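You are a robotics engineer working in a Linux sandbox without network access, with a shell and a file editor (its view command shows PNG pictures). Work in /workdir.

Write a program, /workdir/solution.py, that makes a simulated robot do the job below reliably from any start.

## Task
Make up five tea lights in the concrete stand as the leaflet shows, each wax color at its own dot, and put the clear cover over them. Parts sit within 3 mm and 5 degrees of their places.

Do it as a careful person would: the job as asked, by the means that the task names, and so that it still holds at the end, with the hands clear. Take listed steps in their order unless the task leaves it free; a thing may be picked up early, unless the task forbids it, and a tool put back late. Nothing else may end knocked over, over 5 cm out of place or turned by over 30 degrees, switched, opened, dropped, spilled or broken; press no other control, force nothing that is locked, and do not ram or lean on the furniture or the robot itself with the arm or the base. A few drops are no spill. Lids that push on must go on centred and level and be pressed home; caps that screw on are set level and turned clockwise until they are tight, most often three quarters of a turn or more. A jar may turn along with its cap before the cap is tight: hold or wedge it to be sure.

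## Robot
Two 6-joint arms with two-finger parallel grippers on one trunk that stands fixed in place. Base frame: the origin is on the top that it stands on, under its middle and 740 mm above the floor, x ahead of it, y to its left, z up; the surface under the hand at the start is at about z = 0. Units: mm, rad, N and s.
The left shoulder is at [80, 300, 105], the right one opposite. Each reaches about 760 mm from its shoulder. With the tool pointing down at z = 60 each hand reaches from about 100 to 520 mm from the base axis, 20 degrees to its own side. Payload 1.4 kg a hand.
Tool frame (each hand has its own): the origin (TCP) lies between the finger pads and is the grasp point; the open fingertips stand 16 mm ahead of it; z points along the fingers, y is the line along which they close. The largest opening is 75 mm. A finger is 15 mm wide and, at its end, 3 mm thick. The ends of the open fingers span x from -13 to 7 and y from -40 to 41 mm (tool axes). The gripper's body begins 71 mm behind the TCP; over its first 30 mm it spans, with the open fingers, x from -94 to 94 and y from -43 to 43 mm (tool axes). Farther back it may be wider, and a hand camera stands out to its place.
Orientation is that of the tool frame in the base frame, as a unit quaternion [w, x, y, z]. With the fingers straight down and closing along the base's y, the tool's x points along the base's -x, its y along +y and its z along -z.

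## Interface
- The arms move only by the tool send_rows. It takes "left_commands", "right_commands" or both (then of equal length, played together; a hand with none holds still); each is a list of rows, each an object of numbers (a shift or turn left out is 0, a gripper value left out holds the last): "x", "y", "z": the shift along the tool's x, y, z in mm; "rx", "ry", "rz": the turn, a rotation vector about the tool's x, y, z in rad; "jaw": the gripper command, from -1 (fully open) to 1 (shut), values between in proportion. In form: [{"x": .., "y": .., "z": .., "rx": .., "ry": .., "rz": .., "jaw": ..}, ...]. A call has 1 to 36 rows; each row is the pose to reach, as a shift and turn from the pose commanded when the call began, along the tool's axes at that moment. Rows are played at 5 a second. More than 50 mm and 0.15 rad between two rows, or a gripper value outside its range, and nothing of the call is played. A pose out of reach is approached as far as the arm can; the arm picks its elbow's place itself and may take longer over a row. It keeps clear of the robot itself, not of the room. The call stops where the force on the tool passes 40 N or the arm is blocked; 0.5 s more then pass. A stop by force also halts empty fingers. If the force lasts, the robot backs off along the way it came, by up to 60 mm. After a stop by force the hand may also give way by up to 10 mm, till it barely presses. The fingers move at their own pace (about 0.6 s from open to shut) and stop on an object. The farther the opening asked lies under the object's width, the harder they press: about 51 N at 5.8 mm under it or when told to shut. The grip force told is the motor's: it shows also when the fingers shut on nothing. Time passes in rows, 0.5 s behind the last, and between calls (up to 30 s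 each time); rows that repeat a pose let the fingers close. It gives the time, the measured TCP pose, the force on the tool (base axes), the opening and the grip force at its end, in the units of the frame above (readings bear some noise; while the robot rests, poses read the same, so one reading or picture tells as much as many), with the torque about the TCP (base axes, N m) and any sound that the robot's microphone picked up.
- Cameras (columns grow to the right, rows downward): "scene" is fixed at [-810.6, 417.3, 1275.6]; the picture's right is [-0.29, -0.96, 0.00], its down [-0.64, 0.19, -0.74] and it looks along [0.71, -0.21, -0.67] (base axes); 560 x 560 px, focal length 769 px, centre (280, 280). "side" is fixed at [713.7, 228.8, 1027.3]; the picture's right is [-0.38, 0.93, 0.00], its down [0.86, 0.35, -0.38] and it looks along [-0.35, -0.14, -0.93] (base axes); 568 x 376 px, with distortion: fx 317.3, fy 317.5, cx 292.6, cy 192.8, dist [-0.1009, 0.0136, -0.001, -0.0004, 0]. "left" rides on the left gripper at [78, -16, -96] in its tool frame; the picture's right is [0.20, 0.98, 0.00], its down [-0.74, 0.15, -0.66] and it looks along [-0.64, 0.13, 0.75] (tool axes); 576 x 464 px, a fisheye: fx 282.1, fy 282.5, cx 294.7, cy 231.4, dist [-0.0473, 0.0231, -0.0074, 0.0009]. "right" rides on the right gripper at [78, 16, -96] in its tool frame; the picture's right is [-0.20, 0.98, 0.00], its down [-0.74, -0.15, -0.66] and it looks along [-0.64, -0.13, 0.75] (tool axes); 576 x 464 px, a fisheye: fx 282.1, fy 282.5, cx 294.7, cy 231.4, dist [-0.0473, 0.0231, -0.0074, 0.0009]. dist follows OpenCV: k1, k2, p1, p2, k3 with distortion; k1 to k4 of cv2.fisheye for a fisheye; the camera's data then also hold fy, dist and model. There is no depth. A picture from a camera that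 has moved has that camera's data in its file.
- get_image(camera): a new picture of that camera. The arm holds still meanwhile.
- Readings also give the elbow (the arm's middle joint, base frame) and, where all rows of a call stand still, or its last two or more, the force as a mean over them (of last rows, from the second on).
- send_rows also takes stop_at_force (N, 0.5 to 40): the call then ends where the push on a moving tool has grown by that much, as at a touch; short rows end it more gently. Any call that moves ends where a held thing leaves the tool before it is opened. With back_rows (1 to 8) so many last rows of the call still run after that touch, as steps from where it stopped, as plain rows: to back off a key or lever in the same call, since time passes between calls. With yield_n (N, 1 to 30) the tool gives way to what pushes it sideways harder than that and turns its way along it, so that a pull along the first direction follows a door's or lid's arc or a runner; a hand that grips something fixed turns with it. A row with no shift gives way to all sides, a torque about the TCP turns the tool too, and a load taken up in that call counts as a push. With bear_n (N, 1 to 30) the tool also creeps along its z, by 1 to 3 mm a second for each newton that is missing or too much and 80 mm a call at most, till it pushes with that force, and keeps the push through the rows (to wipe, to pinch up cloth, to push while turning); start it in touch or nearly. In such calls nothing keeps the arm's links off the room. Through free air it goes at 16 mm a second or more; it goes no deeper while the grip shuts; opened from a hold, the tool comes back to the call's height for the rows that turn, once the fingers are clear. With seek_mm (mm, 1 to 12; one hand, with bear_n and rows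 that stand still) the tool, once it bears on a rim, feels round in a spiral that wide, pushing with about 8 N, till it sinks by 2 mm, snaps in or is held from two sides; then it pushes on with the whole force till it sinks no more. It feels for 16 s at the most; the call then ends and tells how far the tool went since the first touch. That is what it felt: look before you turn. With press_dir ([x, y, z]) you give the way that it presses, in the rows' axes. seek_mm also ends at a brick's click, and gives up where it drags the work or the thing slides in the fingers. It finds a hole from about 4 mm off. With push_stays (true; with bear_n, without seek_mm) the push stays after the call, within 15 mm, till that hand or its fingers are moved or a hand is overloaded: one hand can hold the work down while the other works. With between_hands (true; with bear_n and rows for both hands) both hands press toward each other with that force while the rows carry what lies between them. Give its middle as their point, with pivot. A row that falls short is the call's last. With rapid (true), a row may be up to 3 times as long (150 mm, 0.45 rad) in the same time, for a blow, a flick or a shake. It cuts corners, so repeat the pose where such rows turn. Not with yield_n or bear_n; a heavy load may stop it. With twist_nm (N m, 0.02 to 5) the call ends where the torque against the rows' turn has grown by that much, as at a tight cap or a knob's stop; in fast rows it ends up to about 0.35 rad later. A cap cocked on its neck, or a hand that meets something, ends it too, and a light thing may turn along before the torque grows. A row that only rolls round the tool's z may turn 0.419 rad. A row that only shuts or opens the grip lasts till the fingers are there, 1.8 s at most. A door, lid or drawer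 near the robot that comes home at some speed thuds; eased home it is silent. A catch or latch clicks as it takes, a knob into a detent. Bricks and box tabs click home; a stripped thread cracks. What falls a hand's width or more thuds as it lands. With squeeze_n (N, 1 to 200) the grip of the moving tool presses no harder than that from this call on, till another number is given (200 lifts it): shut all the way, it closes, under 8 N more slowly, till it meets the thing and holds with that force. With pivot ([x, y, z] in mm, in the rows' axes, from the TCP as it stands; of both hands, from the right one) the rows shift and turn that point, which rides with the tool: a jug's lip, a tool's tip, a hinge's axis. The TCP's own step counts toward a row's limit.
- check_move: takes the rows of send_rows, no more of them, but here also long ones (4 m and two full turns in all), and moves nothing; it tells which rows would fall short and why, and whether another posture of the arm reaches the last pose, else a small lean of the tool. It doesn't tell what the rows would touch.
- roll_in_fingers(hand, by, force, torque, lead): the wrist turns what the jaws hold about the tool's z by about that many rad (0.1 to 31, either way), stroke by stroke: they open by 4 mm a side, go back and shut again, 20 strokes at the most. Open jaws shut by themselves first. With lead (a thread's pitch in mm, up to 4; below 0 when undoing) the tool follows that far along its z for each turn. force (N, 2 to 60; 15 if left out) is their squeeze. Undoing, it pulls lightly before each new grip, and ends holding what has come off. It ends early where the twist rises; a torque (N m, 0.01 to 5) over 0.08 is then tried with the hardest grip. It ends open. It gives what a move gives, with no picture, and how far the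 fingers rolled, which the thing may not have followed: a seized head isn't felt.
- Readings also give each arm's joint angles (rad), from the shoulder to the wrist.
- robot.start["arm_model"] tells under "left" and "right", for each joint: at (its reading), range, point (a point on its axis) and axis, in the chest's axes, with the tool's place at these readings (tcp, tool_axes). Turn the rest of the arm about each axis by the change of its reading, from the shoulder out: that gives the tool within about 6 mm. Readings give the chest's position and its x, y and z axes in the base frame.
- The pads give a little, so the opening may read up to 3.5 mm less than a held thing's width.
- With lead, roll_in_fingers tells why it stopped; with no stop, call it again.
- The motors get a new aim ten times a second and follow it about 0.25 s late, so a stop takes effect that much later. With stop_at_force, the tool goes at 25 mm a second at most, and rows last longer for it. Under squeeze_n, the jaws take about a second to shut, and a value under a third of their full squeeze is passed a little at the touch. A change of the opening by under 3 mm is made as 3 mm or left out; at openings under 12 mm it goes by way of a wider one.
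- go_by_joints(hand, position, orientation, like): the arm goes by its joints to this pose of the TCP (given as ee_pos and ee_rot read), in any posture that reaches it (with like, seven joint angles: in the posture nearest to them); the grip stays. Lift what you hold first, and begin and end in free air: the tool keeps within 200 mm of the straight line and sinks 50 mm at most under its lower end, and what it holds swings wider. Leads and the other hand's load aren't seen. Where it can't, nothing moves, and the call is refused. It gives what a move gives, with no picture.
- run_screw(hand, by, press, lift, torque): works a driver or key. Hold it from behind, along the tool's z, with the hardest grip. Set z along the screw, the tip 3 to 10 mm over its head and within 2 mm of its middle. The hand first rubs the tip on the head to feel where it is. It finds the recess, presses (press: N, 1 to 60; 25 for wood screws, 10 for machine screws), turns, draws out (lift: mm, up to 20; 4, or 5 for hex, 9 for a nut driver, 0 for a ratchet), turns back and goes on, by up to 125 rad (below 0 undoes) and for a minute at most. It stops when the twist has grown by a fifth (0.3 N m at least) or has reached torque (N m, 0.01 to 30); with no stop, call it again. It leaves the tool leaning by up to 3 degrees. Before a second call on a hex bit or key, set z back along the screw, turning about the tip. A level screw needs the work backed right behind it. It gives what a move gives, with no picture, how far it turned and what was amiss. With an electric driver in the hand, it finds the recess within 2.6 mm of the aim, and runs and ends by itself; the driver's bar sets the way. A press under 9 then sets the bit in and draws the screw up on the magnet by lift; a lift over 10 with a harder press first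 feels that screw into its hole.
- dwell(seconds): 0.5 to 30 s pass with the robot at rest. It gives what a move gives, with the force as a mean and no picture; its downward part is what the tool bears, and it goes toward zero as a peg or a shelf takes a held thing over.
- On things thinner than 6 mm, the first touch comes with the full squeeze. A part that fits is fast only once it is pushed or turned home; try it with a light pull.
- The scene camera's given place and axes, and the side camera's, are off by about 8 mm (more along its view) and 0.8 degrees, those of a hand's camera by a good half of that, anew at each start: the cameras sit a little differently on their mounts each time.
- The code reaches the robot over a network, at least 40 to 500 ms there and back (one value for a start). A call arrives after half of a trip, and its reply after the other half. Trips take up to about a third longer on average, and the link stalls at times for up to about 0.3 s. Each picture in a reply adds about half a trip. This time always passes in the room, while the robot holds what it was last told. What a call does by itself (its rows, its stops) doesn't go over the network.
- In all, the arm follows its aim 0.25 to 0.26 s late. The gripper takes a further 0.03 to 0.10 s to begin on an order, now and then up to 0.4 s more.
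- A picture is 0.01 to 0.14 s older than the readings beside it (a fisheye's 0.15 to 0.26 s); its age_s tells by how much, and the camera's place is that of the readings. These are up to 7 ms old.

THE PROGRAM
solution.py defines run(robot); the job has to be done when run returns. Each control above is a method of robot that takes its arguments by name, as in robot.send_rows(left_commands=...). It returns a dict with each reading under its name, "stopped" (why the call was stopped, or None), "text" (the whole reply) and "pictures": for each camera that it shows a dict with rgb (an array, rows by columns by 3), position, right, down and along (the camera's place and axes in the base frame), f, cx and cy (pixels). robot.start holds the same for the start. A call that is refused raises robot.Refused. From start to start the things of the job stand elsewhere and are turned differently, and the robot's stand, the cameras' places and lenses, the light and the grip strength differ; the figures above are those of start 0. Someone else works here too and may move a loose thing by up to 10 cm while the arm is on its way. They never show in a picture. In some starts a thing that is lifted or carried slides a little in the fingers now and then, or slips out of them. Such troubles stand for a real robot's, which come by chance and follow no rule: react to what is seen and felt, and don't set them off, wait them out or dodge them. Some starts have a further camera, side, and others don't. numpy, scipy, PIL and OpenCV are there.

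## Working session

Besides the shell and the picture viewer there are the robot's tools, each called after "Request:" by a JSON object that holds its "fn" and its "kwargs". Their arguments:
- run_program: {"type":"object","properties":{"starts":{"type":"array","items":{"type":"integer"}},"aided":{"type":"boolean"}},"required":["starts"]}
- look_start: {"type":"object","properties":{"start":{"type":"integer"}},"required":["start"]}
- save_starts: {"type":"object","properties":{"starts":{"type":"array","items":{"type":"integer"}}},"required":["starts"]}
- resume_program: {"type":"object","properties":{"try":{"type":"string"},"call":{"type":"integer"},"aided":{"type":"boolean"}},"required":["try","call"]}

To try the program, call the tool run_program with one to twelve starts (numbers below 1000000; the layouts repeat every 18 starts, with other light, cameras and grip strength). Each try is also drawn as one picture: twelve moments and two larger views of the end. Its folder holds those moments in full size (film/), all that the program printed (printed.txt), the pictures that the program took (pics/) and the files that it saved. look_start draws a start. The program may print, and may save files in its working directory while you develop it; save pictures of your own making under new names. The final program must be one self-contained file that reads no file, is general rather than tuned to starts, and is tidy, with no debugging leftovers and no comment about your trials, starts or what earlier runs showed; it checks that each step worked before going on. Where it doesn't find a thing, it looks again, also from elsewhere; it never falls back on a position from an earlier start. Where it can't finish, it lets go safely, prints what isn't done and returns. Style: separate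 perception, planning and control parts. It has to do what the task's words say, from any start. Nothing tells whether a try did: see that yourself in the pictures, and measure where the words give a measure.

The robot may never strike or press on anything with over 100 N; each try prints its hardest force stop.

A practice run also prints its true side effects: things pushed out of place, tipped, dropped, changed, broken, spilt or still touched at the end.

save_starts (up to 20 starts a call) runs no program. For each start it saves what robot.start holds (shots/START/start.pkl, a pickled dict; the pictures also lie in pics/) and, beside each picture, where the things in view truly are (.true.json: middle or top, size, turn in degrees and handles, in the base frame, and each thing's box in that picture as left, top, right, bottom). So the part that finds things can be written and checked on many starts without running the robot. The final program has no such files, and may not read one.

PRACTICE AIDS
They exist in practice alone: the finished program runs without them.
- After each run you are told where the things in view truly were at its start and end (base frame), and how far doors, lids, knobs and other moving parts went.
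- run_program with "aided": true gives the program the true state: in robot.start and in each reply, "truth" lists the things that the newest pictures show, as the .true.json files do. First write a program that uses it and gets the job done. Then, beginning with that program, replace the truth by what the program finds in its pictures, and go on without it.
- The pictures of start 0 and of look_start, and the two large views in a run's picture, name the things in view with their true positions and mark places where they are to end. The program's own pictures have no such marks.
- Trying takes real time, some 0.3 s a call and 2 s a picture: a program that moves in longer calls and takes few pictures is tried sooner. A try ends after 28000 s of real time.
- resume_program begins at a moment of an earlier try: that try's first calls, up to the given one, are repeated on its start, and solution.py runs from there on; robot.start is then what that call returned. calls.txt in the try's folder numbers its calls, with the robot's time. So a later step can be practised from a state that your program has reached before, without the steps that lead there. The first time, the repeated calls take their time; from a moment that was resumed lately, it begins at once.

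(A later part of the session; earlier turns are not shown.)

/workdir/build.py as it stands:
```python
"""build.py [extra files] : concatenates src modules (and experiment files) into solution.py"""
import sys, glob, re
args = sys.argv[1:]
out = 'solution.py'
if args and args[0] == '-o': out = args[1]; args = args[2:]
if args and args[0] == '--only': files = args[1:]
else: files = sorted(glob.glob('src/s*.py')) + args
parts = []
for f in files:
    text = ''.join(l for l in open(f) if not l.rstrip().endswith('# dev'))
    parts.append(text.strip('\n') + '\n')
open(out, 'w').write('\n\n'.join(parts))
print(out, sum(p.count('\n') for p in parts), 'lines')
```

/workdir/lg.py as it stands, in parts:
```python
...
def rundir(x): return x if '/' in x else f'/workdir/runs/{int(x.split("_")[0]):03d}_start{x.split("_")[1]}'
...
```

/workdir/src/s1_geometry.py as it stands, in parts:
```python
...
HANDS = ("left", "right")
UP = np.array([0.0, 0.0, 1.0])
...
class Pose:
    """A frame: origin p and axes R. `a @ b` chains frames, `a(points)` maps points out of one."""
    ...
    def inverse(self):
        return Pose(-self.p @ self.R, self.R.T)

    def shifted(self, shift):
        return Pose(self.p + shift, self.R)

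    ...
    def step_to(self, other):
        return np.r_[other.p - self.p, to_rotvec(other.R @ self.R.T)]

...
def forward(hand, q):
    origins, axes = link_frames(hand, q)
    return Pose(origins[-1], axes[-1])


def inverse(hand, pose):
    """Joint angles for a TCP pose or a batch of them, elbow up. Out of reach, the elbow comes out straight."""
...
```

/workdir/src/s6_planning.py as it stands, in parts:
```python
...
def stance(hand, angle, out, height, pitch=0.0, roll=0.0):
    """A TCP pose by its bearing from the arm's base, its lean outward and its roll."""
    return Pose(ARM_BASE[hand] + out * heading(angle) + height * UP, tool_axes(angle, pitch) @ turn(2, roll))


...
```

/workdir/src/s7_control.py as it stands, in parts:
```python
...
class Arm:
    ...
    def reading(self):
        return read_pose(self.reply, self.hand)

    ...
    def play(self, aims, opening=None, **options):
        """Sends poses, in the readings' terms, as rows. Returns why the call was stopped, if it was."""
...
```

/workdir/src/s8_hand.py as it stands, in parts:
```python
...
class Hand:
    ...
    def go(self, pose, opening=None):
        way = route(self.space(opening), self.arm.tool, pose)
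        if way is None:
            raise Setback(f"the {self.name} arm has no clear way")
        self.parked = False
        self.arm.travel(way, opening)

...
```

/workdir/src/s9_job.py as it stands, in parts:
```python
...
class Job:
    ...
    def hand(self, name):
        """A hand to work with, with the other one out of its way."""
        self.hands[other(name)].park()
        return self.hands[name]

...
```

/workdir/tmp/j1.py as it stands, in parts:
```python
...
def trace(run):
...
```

```bash
cd /workdir; cat > tmp/j2.py <<'E'
from j1 import *
from plot import *
import inspect,plot
print(inspect.getsource(plot)[:1500])
np.set_printoptions(precision=1,formatter={'float':lambda x:f'{x:5.1f}'})
T=trace(rundir('11_13')); prev=None
for t in T:
    if 59<=t['no']<=92: print(t['no'],t['tag'][-6:].ljust(6),'dcmd',(t['cmds'][-1]-t['cmd0'])*1e3,'dq',(t['qj']-prev['qj'])*1e3,'lag',(t['cmds'][-1]-t['qj'])*1e3,'ik-j',(t['q']-t['qj'])*1e3)
    prev=t
for run in ('11_13','11_3','11_2','11_9'):
    T=trace(rundir(run))
    for h in HANDS:
        print(run,h,end=' ')
        for j in range(6):
            for sg in (1,-1):
                L=[(t['cmds'][-1]-t['qj'])[j]*1e3 for t in T if t['h']==h and len(t['cmds'])>2 and sg*(t['cmds'][-1]-t['cmds'][-3])[j]>0.008]
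                if len(L)>2: print(f'{j}{"+-"[sg<0]}{np.median(L):.1f}±{np.std(L):.1f}',end=' ')
        print()
E
cd tmp; python3 j2.py
```

```text
import numpy as np, cv2
def panel(curves,title='',w=300,h=220,yr=None,xs=None):
    im=np.full((h,w,3),255,np.uint8); A=np.concatenate([np.ravel(c) for c in curves]) if len(curves) else np.zeros(2)
    lo,hi=yr or (np.nanmin(A),np.nanmax(A)+1e-9); cv2.line(im,(w//2,0),(w//2,h),(200,200,200)); y0=int(h-(0-lo)/(hi-lo)*h); cv2.line(im,(0,y0),(w,y0),(200,200,200))
    for k,c in enumerate(curves):
        col=tuple(int(x) for x in cv2.cvtColor(np.uint8([[[k*47%180,255,200]]]),cv2.COLOR_HSV2BGR)[0,0]); x=np.linspace(0,w,len(c))
        cv2.polylines(im,[(np.c_[x,h-(np.clip(c,lo,hi)-lo)/(hi-lo)*h]*8).astype(np.int32)],False,col,1,cv2.LINE_AA,3)
    cv2.putText(im,title,(3,14),0,.45,(0,0,0)); cv2.rectangle(im,(0,0),(w-1,h-1),(0,0,0)); return im
def sheet(ims,cols,out='/workdir/tmp/m.png'):
    ims=list(ims)
    while len(ims)%cols: ims.append(ims[0]*0)
    cv2.imwrite(out,np.vstack([np.hstack(ims[i:i+cols]) for i in range(0,len(ims),cols)]))

59 travel dcmd [-223.5 421.7 -516.1  92.9   2.7  -7.4] dq [-225.0 415.0 -526.0 103.0  -1.0 -11.0] lag [  1.7   2.8   3.8  -3.6  -0.8   3.3] ik-j [  0.6  -0.3   0.7  -0.3  -0.1   0.3]
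61 /glide dcmd [  4.6  23.8  64.7 -79.0   5.9   0.3] dq [  4.0  19.0  68.0 -79.0   5.0   2.0] lag [  2.4   7.5   0.4  -3.6   0.0   1.6] ik-j [ -0.1  -0.2  -0.5  -0.1  -0.8  -0.1]
62 settle dcmd [  0.7   2.9  -0.5  -1.7   1.0  -1.1] dq [  0.0   0.0   2.0  -5.0   0.0   0.0] lag [  3.1  10.4  -2.1  -0.3   1.1   0.6] ik-j [ -1.2   0.3  -0.4   0.4  -1.4  -1.1]
63 settle dcmd [  1.5   2.0  -1.6   1.4   1.4  -0.2] dq [  0.0   0.0   0.0   0.0   0.0   0.0] lag [  4.6  12.4  -3.7   1.1   2.4   0.3] ik-j [ -1.0   0.1   0.2  -0.1  -1.4  -0.9]
65 settle dcmd [  2.5   2.5  -3.3   1.5   1.3  -0.4] dq [  3.0   9.0  -2.0   2.0   3.0   0.0] lag [  4.2   5.9  -4.9   0.6   0.7  -0.1] ik-j [  0.1   0.3  -0.2   0.7  -1.5  -1.0]
66 settle dcmd [ -0.5  -3.1  -4.0   2.0  -0.4  -0.9] dq [  0.0   4.0 -12.0   3.0  -1.0   0.0] lag [  3.6  -1.2   3.0  -0.4   1.3  -1.0] ik-j [  0.4  -1.2   0.5   0.3  -0.5   1.2]
67 settle dcmd [ -0.8  -6.7   7.6  -2.2  -0.4  -2.3] dq [ -2.0  -2.0   7.0  -2.0   0.0  -4.0] lag [  4.9  -5.9   3.6  -0.6   0.9   0.7] ik-j [  0.9   0.7  -1.4   0.9   0.9  -0.1]
68 settle dcmd [  0.7  -5.7   1.9   0.2  -1.3   1.5] dq [  2.0   0.0   0.0   0.0   0.0   0.0] lag [  3.6 -11.5   5.5  -0.4  -0.4   2.1] ik-j [  1.2  -1.1   0.6   0.7   0.8  -0.2]
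69 settle dcmd [ -1.2  -4.1   0.3   0.3  -1.2   1.0] dq [  2.0  -7.0   9.0  -3.0   0.0   0.0] lag [  0.4  -8.7  -3.2   2.9  -1.7   3.2] ik-j [ -0.1   0.2  -1.0   0.1   0.2   0.3]
70 settle dcmd [ -1.8   0.3  -5.4   2.7  -0.8   0.5] dq [ -2.0   0.0  -4.0   3.0   0.0   2.0] lag [  0.6  -8.4  -4.6   2.7  -2.5   1.6] ik-j [ -0.3  -1.8   2.0  -1.7  -0.4   0.5]
72 settle dcmd [ -3.0   1.0  -3.9   1.8   0.3  -0.9] dq [ -2.0   0.0  -5.0   2.0  -2.0  -2.0] lag [ -0.4  -7.4  -3.5   2.5  -0.2   2.7] ik-j [ -0.3  -1.7   0.6  -1.3   0.5   0.3]
73 settle dcmd [ -1.4  -0.1   2.7  -1.3   0.9   0.8] dq [  0.0  -2.0   0.0   0.0   0.0   0.0] lag [ -1.8  -5.4  -0.7   1.1   0.7   3.6] ik-j [ -0.6   0.5   0.3  -1.2   0.5   0.1]
74 settle dcmd [ -1.2  -0.2   3.0  -1.4   0.9   1.0] dq [ -1.0  -5.0  11.0  -5.0   0.0   6.0] lag [ -2.0  -0.7  -8.7   4.7   1.6  -1.4] ik-j [ -1.0  -1.8   2.0  -1.5   0.4  -1.0]
75 settle dcmd [ -0.2   6.0  -7.9   3.1   1.0  -1.8] dq [ -2.0   0.0  -6.0   0.0   0.0   0.0] lag [ -0.1   5.4 -10.6   7.9   2.6  -3.2] ik-j [ -0.1   0.5  -0.5   2.6  -0.1  -2.1]
76 settle dcmd [  0.7   3.5  -0.1  -1.0   1.3  -0.9] dq [  0.0   0.0   0.0   0.0   0.0   0.0] lag [  0.6   8.9 -10.7   6.9   3.9  -4.1] ik-j [ -0.2  -1.0   1.4   0.4  -0.7  -2.3]
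77 settle dcmd [  0.7   4.4  -1.1   0.3   1.6  -0.8] dq [  2.0   9.0 -10.0   7.0   3.0  -2.0] lag [ -0.7   4.3  -1.8   0.2   2.5  -2.8] ik-j [ -0.7   0.2  -0.8   0.5  -0.1   1.4]
79 settle dcmd [  1.0  -2.7   6.9  -4.2  -1.3  -1.1] dq [  0.0   0.0   0.0   0.0   0.0   2.0] lag [  0.3   1.6   5.1  -4.1   1.2  -5.9] ik-j [  0.6   1.7  -2.6   2.8   0.5  -1.2]
80 settle dcmd [  0.0  -3.5   7.8  -5.5  -1.6  -0.9] dq [  3.0   0.0  10.0  -7.0   0.0  -6.0] lag [ -2.7  -1.9   2.9  -2.6  -0.4  -0.9] ik-j [ -0.9  -0.7   0.4  -0.9   0.6  -0.0]
81 settle dcmd [ -1.1  -1.6  -3.0   3.5  -1.7   1.7] dq [ -2.0   0.0  -1.0   2.0   0.0  -1.0] lag [ -1.8  -3.4   0.9  -1.1  -2.1   1.9] ik-j [ -0.6   1.0  -0.4  -1.0   1.3   1.4]
82 settle dcmd [  0.3  -2.5  -2.2   2.5  -2.1   1.9] dq [ -1.0  -4.0   0.0   3.0  -3.0   3.0] lag [ -0.5  -2.0  -1.3  -1.6  -1.1   0.8] ik-j [ -0.3   1.1  -2.0   0.9  -0.2  -0.6]
83 settle dcmd [  0.4   0.6  -0.6  -1.8   0.6   1.0] dq [  0.0   0.0   0.0  -2.0   0.0   0.0] lag [ -0.0  -1.3  -1.9  -1.4  -0.5   1.8] ik-j [ -0.0  -0.5   0.3  -0.3   1.1  -0.4]
84 settle dcmd [  0.3   1.4  -1.8   0.1  -0.2   0.9] dq [  1.0   0.0   0.0   0.0   0.0   0.0] lag [ -0.7   0.0  -3.6  -1.3  -0.6   2.8] ik-j [  0.2   0.1  -1.1   0.5   1.0   0.8]
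85 /glide dcmd [ -2.3   9.2  25.9 -34.9  -0.1  -0.1] dq [ -1.0   4.0  17.0 -29.0   0.0   0.0] lag [ -2.0   5.2   5.2  -7.2  -0.8   2.7] ik-j [ -0.6  -0.5   1.2  -1.4   0.5   0.7]
86 settle dcmd [  1.1   2.9   8.4  -6.0   0.2   0.2] dq [ -2.0   1.0  16.0 -11.0   0.0   4.0] lag [  1.1   7.2  -2.4  -2.3  -0.6  -1.2] ik-j [  0.4   1.6  -2.7   0.7   0.4   0.3]
87 settle dcmd [  1.7   1.7  -3.7   3.5   0.3  -1.9] dq [  0.0   0.0   0.0  -2.0   0.0   0.0] lag [  2.9   8.8  -6.1   3.2  -0.3  -3.1] ik-j [  0.2   1.8  -3.0   2.8   0.4   0.1]
88 settle dcmd [  1.9   1.5  -3.5   3.4   0.3  -1.7] dq [  2.0   7.0  -7.0   6.0   0.0  -7.0] lag [  2.8   3.3  -2.6   0.6   0.0   2.2] ik-j [ -0.1  -0.0   0.4  -0.4  -0.1   0.7]
89 settle dcmd [  0.6  -1.8  -1.8   2.4   0.6   1.8] dq [  1.0   0.0   0.0   1.0   0.0   1.0] lag [  2.4   1.5  -4.4   2.1   0.6   3.0] ik-j [ -0.0  -1.4   1.2  -0.9  -0.2   0.8]
90 settle dcmd [ -0.3  -0.7  -2.5   2.0   0.7   0.9] dq [  0.0   0.0   0.0  -1.0   0.0   0.0] lag [  2.0   0.8  -6.8   5.0   1.3   3.9] ik-j [ -0.1  -0.7   0.7   0.1  -0.2   0.7]
91 settle dcmd [ -0.3  -1.2  -2.0   2.0   0.7   1.0] dq [ -1.0   0.0  -5.0   5.0   0.0   0.0] lag [  2.8  -0.4  -3.8   2.1   2.0   4.9] ik-j [ -0.1  -0.0  -0.7   0.7  -0.1  -0.3]
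11_13 left 0+2.1±3.5 0-0.0±1.9 1+2.8±5.1 1--4.8±5.7 2+2.9±4.6 2--6.1±8.8 3+6.1±4.7 3--3.2±4.6 4--4.9±1.4 5+4.4±2.7 5--1.9±3.8 
11_13 right 0+2.0±3.1 0--5.3±3.6 1+2.7±5.5 1--3.6±4.6 2+0.8±5.4 2--6.2±8.0 3+4.1±3.9 3--1.7±3.4 4+2.7±1.7 5+2.6±2.4 5-0.5±3.3 
11_3 left 0+2.6±4.1 0--3.5±3.1 1+3.1±3.5 1--2.8±4.8 2+0.4±5.2 2--8.4±5.7 3+5.0±4.4 3--0.2±4.2 4+8.0±1.9 5+3.6±3.1 5--4.4±3.9 
11_3 right 0+3.1±2.1 0--3.7±4.8 1+5.4±5.7 1--5.5±3.2 2+4.2±5.3 2--6.7±15.0 3+2.8±4.2 4+4.5±2.9 5+3.5±2.1 5-0.7±3.3 
11_2 left 0+2.2±2.6 0--5.3±193.6 1+8.9±156.3 1--3.8±550.9 2+0.4±7.0 2--8.2±176.9 3+5.7±27.8 3--0.9±15.8 4+5.8±156.8 4--3.8±1.6 5+4.6±3.2 5--262.4±804.1 
11_2 right 0+1.5±2.6 1--2.3±2.3 2+1.8±1.9 
11_9 left 0+3.4±2.6 0--1.1±3.8 1+5.4±5.7 1--2.3±4.5 2+1.2±6.8 2--4.8±10.0 3+5.2±5.5 3--1.7±6.1 4+7.3±1.6 4--3.6±3.2 5+4.5±4.1 5--3.4±3.3 
11_9 right 0+3.1±1.8 1+3.9±4.0 1--4.1±1.4 2+0.4±4.8 3--0.9±7.5 4+2.1±0.3 5+5.8±0.9 
```

```bash
cd /workdir; cat > exp/e5.py <<'E'
def run(robot):
    job = Job(robot); hand = job.hand('left'); arm = hand.arm; rng = np.random.default_rng(1); out = []
    def Q(q): return forward('left', q)
    for out_r, pitch in ((330, 0.0), (500, 0.35)):
        hand.go(stance('left', -0.3, out_r, 70, pitch, 0.3)); G0 = arm.reading; q0 = inverse('left', G0)
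        def trial(name, f, n=7):
            for k in range(n):
                G = G0.shifted(rng.uniform(-1.5, 1.5, 3)); aims = f(G); arm.play(aims); out.append((out_r, name, (G.p, G.R), (arm.reading.p, arm.reading.R)))
            E = np.array([Pose(*g).step_to(Pose(*r)) for o, nm, g, r in out[-n + 1:]]) * [1, 1, 1, 1e3, 1e3, 1e3]
            print(out_r, name, E.mean(0).round(1)[:3], E.std(0).round(2)[:3], E.std(0).round(1)[3:])
        up = lambda G, h: G.shifted(h * UP)
        trial('fast', lambda G: [up(G, 12), up(G, 12), G, G, G])
        trial('slow', lambda G: [up(G, 12), up(G, 12), up(G, 9), up(G, 6), up(G, 3), G, G])
        d = np.array([0.012, -0.012, -0.03, 0.04, 0.022, 0.02])
        J = lambda G, s, d=d: Q(inverse('left', G) + s * d)
        trial('jfast', lambda G: [J(G, 1), J(G, 1), G, G, G])
        trial('jslow', lambda G: [J(G, 1), J(G, 1), J(G, .7), J(G, .4), J(G, .2), G, G])
        w = np.array([0.008, 0.014, -0.018, 0.012, 0.012, 0.01])
        trial('dith1', lambda G: [J(G, s, w) for s in (1.3, -1.2, 1.1, -1, .9, -.8, .7, -.6, .5, -.4, .3, -.2, 0)])
        trial('dith2', lambda G: [J(G, s, w) for s in (1.1, 1.1, -.9, -.9, .75, .75, -.6, -.6, .45, .45, -.3, -.3, 0)])
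    pickle.dump(out, open('out.pkl', 'wb'))
E
python3 build.py exp/e5.py exp/dev.py
```

```text
solution.py 1869 lines
```

Request:
{"fn": "run_program", "kwargs": {"starts": [2,9]}}

```text
start 2: the program ran to its end; ended at 201 s after 87 calls; force stops 0; side effects: none; picture: runs/012_start2/film.png
truly, at the start (base frame, mm): concrete tea light stand middle [389.0, 176.0, 9.0], turned -136.0 degrees; tea light cup middle [640.0, 392.0, 11.0], turned -82.0 degrees; tea light cup middle [339.0, 343.0, 11.0], turned 24.0 degrees; tea light cup middle [686.0, 288.0, 11.0], turned -132.0 degrees; tea light cup middle [416.0, 311.0, 11.0], turned -20.0 degrees; tea light cup middle [440.0, 501.0, 11.0], turned -42.0 degrees; tea light wick middle [336.0, 274.0, 16.0], turned 134.0 degrees; tea light wick middle [605.0, 196.0, 16.0], turned 3.0 degrees; tea light wick middle [281.0, 172.0, 16.0], turned 179.0 degrees; tea light wick middle [252.0, 298.0, 16.0], turned 3.0 degrees; tea light wick middle [184.0, 9.0, 16.0], turned -173.0 degrees; pink wax blank middle [217.0, 245.0, 10.0], turned 141.0 degrees; yellow wax blank middle [198.0, 86.0, 10.0], turned -162.0 degrees; green wax blank middle [295.0, -76.0, 10.0], turned 136.0 degrees; blue wax blank middle [250.0, -31.0, 10.0], turned 153.0 degrees; purple wax blank middle [168.0, -116.0, 10.0], turned 40.0 degrees
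truly, at the end (base frame, mm): concrete tea light stand middle [389.0, 176.0, 9.0], turned -136.0 degrees; tea light cup middle [640.0, 392.0, 11.0], turned -82.0 degrees; tea light cup middle [339.0, 343.0, 11.0], turned 24.0 degrees; tea light cup middle [686.0, 288.0, 11.0], turned -132.0 degrees; tea light cup middle [416.0, 311.0, 11.0], turned -20.0 degrees; tea light cup middle [440.0, 501.0, 11.0], turned -42.0 degrees; tea light wick middle [336.0, 274.0, 16.0], turned 134.0 degrees; tea light wick middle [605.0, 196.0, 16.0], turned 3.0 degrees; tea light wick middle [281.0, 172.0, 16.0], turned 179.0 degrees; tea light wick middle [252.0, 298.0, 16.0], turned 3.0 degrees; tea light wick middle [184.0, 9.0, 16.0], turned -173.0 degrees; pink wax blank middle [217.0, 245.0, 10.0], turned 141.0 degrees; yellow wax blank middle [198.0, 86.0, 10.0], turned -162.0 degrees; green wax blank middle [295.0, -76.0, 10.0], turned 136.0 degrees; blue wax blank middle [250.0, -31.0, 10.0], turned 153.0 degrees; purple wax blank middle [168.0, -116.0, 10.0], turned 40.0 degrees
330 fast [0.7 0.2 1.6] [0.54 0.3  1.07] [1.1 2.9 0.9]
330 slow [ 0.4 -0.   1.2] [0.48 0.39 1.09] [1.3 3.8 1.1]
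330 jfast [0.4 0.  1.6] [0.42 0.72 1.04] [2.  1.1 1.6]
330 jslow [0.5 0.1 1.1] [0.43 0.39 0.99] [2.5 2.2 1.9]
330 dith1 [ 0.1 -0.2 -0.4] [0.28 0.44 0.31] [1.8 1.5 1.3]
330 dith2 [-0.3  0.2 -0.3] [0.36 0.53 0.44] [2.1 1.1 1.5]
500 fast [-1.3  0.3 -1. ] [0.25 0.46 0.83] [0.5 1.9 1. ]
500 slow [-0.5  0.4 -1.2] [0.62 0.43 1.79] [1.1 3.6 1. ]
500 jfast [0.6 1.3 2.5] [0.24 0.3  0.95] [1.9 1.6 2.1]
500 jslow [0.2 0.8 1.3] [0.57 0.24 1.31] [2.  2.  1.4]
500 dith1 [ 0.1  0.7 -0.3] [0.43 0.57 0.85] [0.7 1.1 2. ]
500 dith2 [0.4 0.2 0.5] [0.52 0.69 0.67] [2.7 2.  1.3]
[87 calls 102s cpu 3s 149MB vm]

start 9: the program ran to its end; ended at 207 s after 87 calls; force stops 0; side effects: none; picture: runs/012_start9/film.png
truly, at the start (base frame, mm): concrete tea light stand middle [425.0, 179.0, 9.0], turned -137.0 degrees; tea light cup middle [305.0, 317.0, 11.0], turned -132.0 degrees; tea light cup middle [667.0, 403.0, 11.0], turned 108.0 degrees; tea light cup middle [383.0, 404.0, 11.0], turned 58.0 degrees; tea light cup middle [403.0, 312.0, 11.0], turned 140.0 degrees; tea light cup middle [578.0, 311.0, 11.0], turned 83.0 degrees; tea light wick middle [533.0, 518.0, 16.0], turned -163.0 degrees; tea light wick middle [260.0, 166.0, 16.0], turned 72.0 degrees; tea light wick middle [209.0, 173.0, 16.0], turned 31.0 degrees; tea light wick middle [232.0, 214.0, 16.0], turned 2.0 degrees; tea light wick middle [327.0, -21.0, 16.0], turned -122.0 degrees; pink wax blank middle [232.0, -18.0, 10.0], turned -88.0 degrees; yellow wax blank middle [80.0, -83.0, 10.0], turned 172.0 degrees; green wax blank middle [275.0, -101.0, 10.0], turned -84.0 degrees; blue wax blank middle [323.0, -226.0, 10.0], turned -175.0 degrees; purple wax blank middle [349.0, 245.0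, 10.0], turned 55.0 degrees
truly, at the end (base frame, mm): concrete tea light stand middle [336.0, 145.0, 9.0], turned -137.0 degrees; tea light cup middle [305.0, 317.0, 11.0], turned -132.0 degrees; tea light cup middle [667.0, 403.0, 11.0], turned 108.0 degrees; tea light cup middle [383.0, 404.0, 11.0], turned 58.0 degrees; tea light cup middle [403.0, 312.0, 11.0], turned 140.0 degrees; tea light cup middle [578.0, 311.0, 11.0], turned 83.0 degrees; tea light wick middle [533.0, 518.0, 16.0], turned -163.0 degrees; tea light wick middle [260.0, 166.0, 16.0], turned 72.0 degrees; tea light wick middle [209.0, 173.0, 16.0], turned 31.0 degrees; tea light wick middle [232.0, 214.0, 16.0], turned 2.0 degrees; tea light wick middle [327.0, -21.0, 16.0], turned -122.0 degrees; pink wax blank middle [232.0, -18.0, 10.0], turned -88.0 degrees; yellow wax blank middle [80.0, -83.0, 10.0], turned 172.0 degrees; green wax blank middle [275.0, -101.0, 10.0], turned -84.0 degrees; blue wax blank middle [323.0, -226.0, 10.0], turned -175.0 degrees; purple wax blank middle [349.0, 245.0, 10.0], turned 55.0 degrees
330 fast [0.6 0.2 1.3] [0.48 0.3  0.37] [0.9 1.4 1. ]
330 slow [0.2 0.2 1.4] [0.35 0.34 0.78] [1.  2.4 0.9]
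330 jfast [0.5 0.9 1.7] [0.41 0.61 1.13] [2.2 2.2 2. ]
330 jslow [0.1 0.4 1.8] [0.77 0.61 0.82] [3.1 2.1 2.2]
330 dith1 [ 0.1  0.5 -0.4] [0.28 0.38 0.27] [1.5 0.8 2.3]
330 dith2 [ 0.1  0.4 -0.8] [0.6  0.24 0.18] [1.3 1.3 2.2]
500 fast [-1.  -0.4 -2.1] [0.67 0.39 1.23] [1.4 3.6 1.1]
500 slow [-0.3 -0.1 -1.7] [0.6  0.14 1.48] [1.8 3.3 0.9]
500 jfast [-0.3  1.8  2.3] [0.6  0.82 1.75] [2.3 2.8 1.8]
500 jslow [0.2 1.  1.8] [0.46 0.24 0.96] [2.4 3.  2.2]
500 dith1 [0.1 0.2 0.3] [0.52 0.41 0.72] [1.8 2.1 1.5]
500 dith2 [0.2 0.4 0.6] [0.3  0.8  0.56] [2.1 2.1 1.9]
[87 calls 105s cpu 3s 150MB vm]
```

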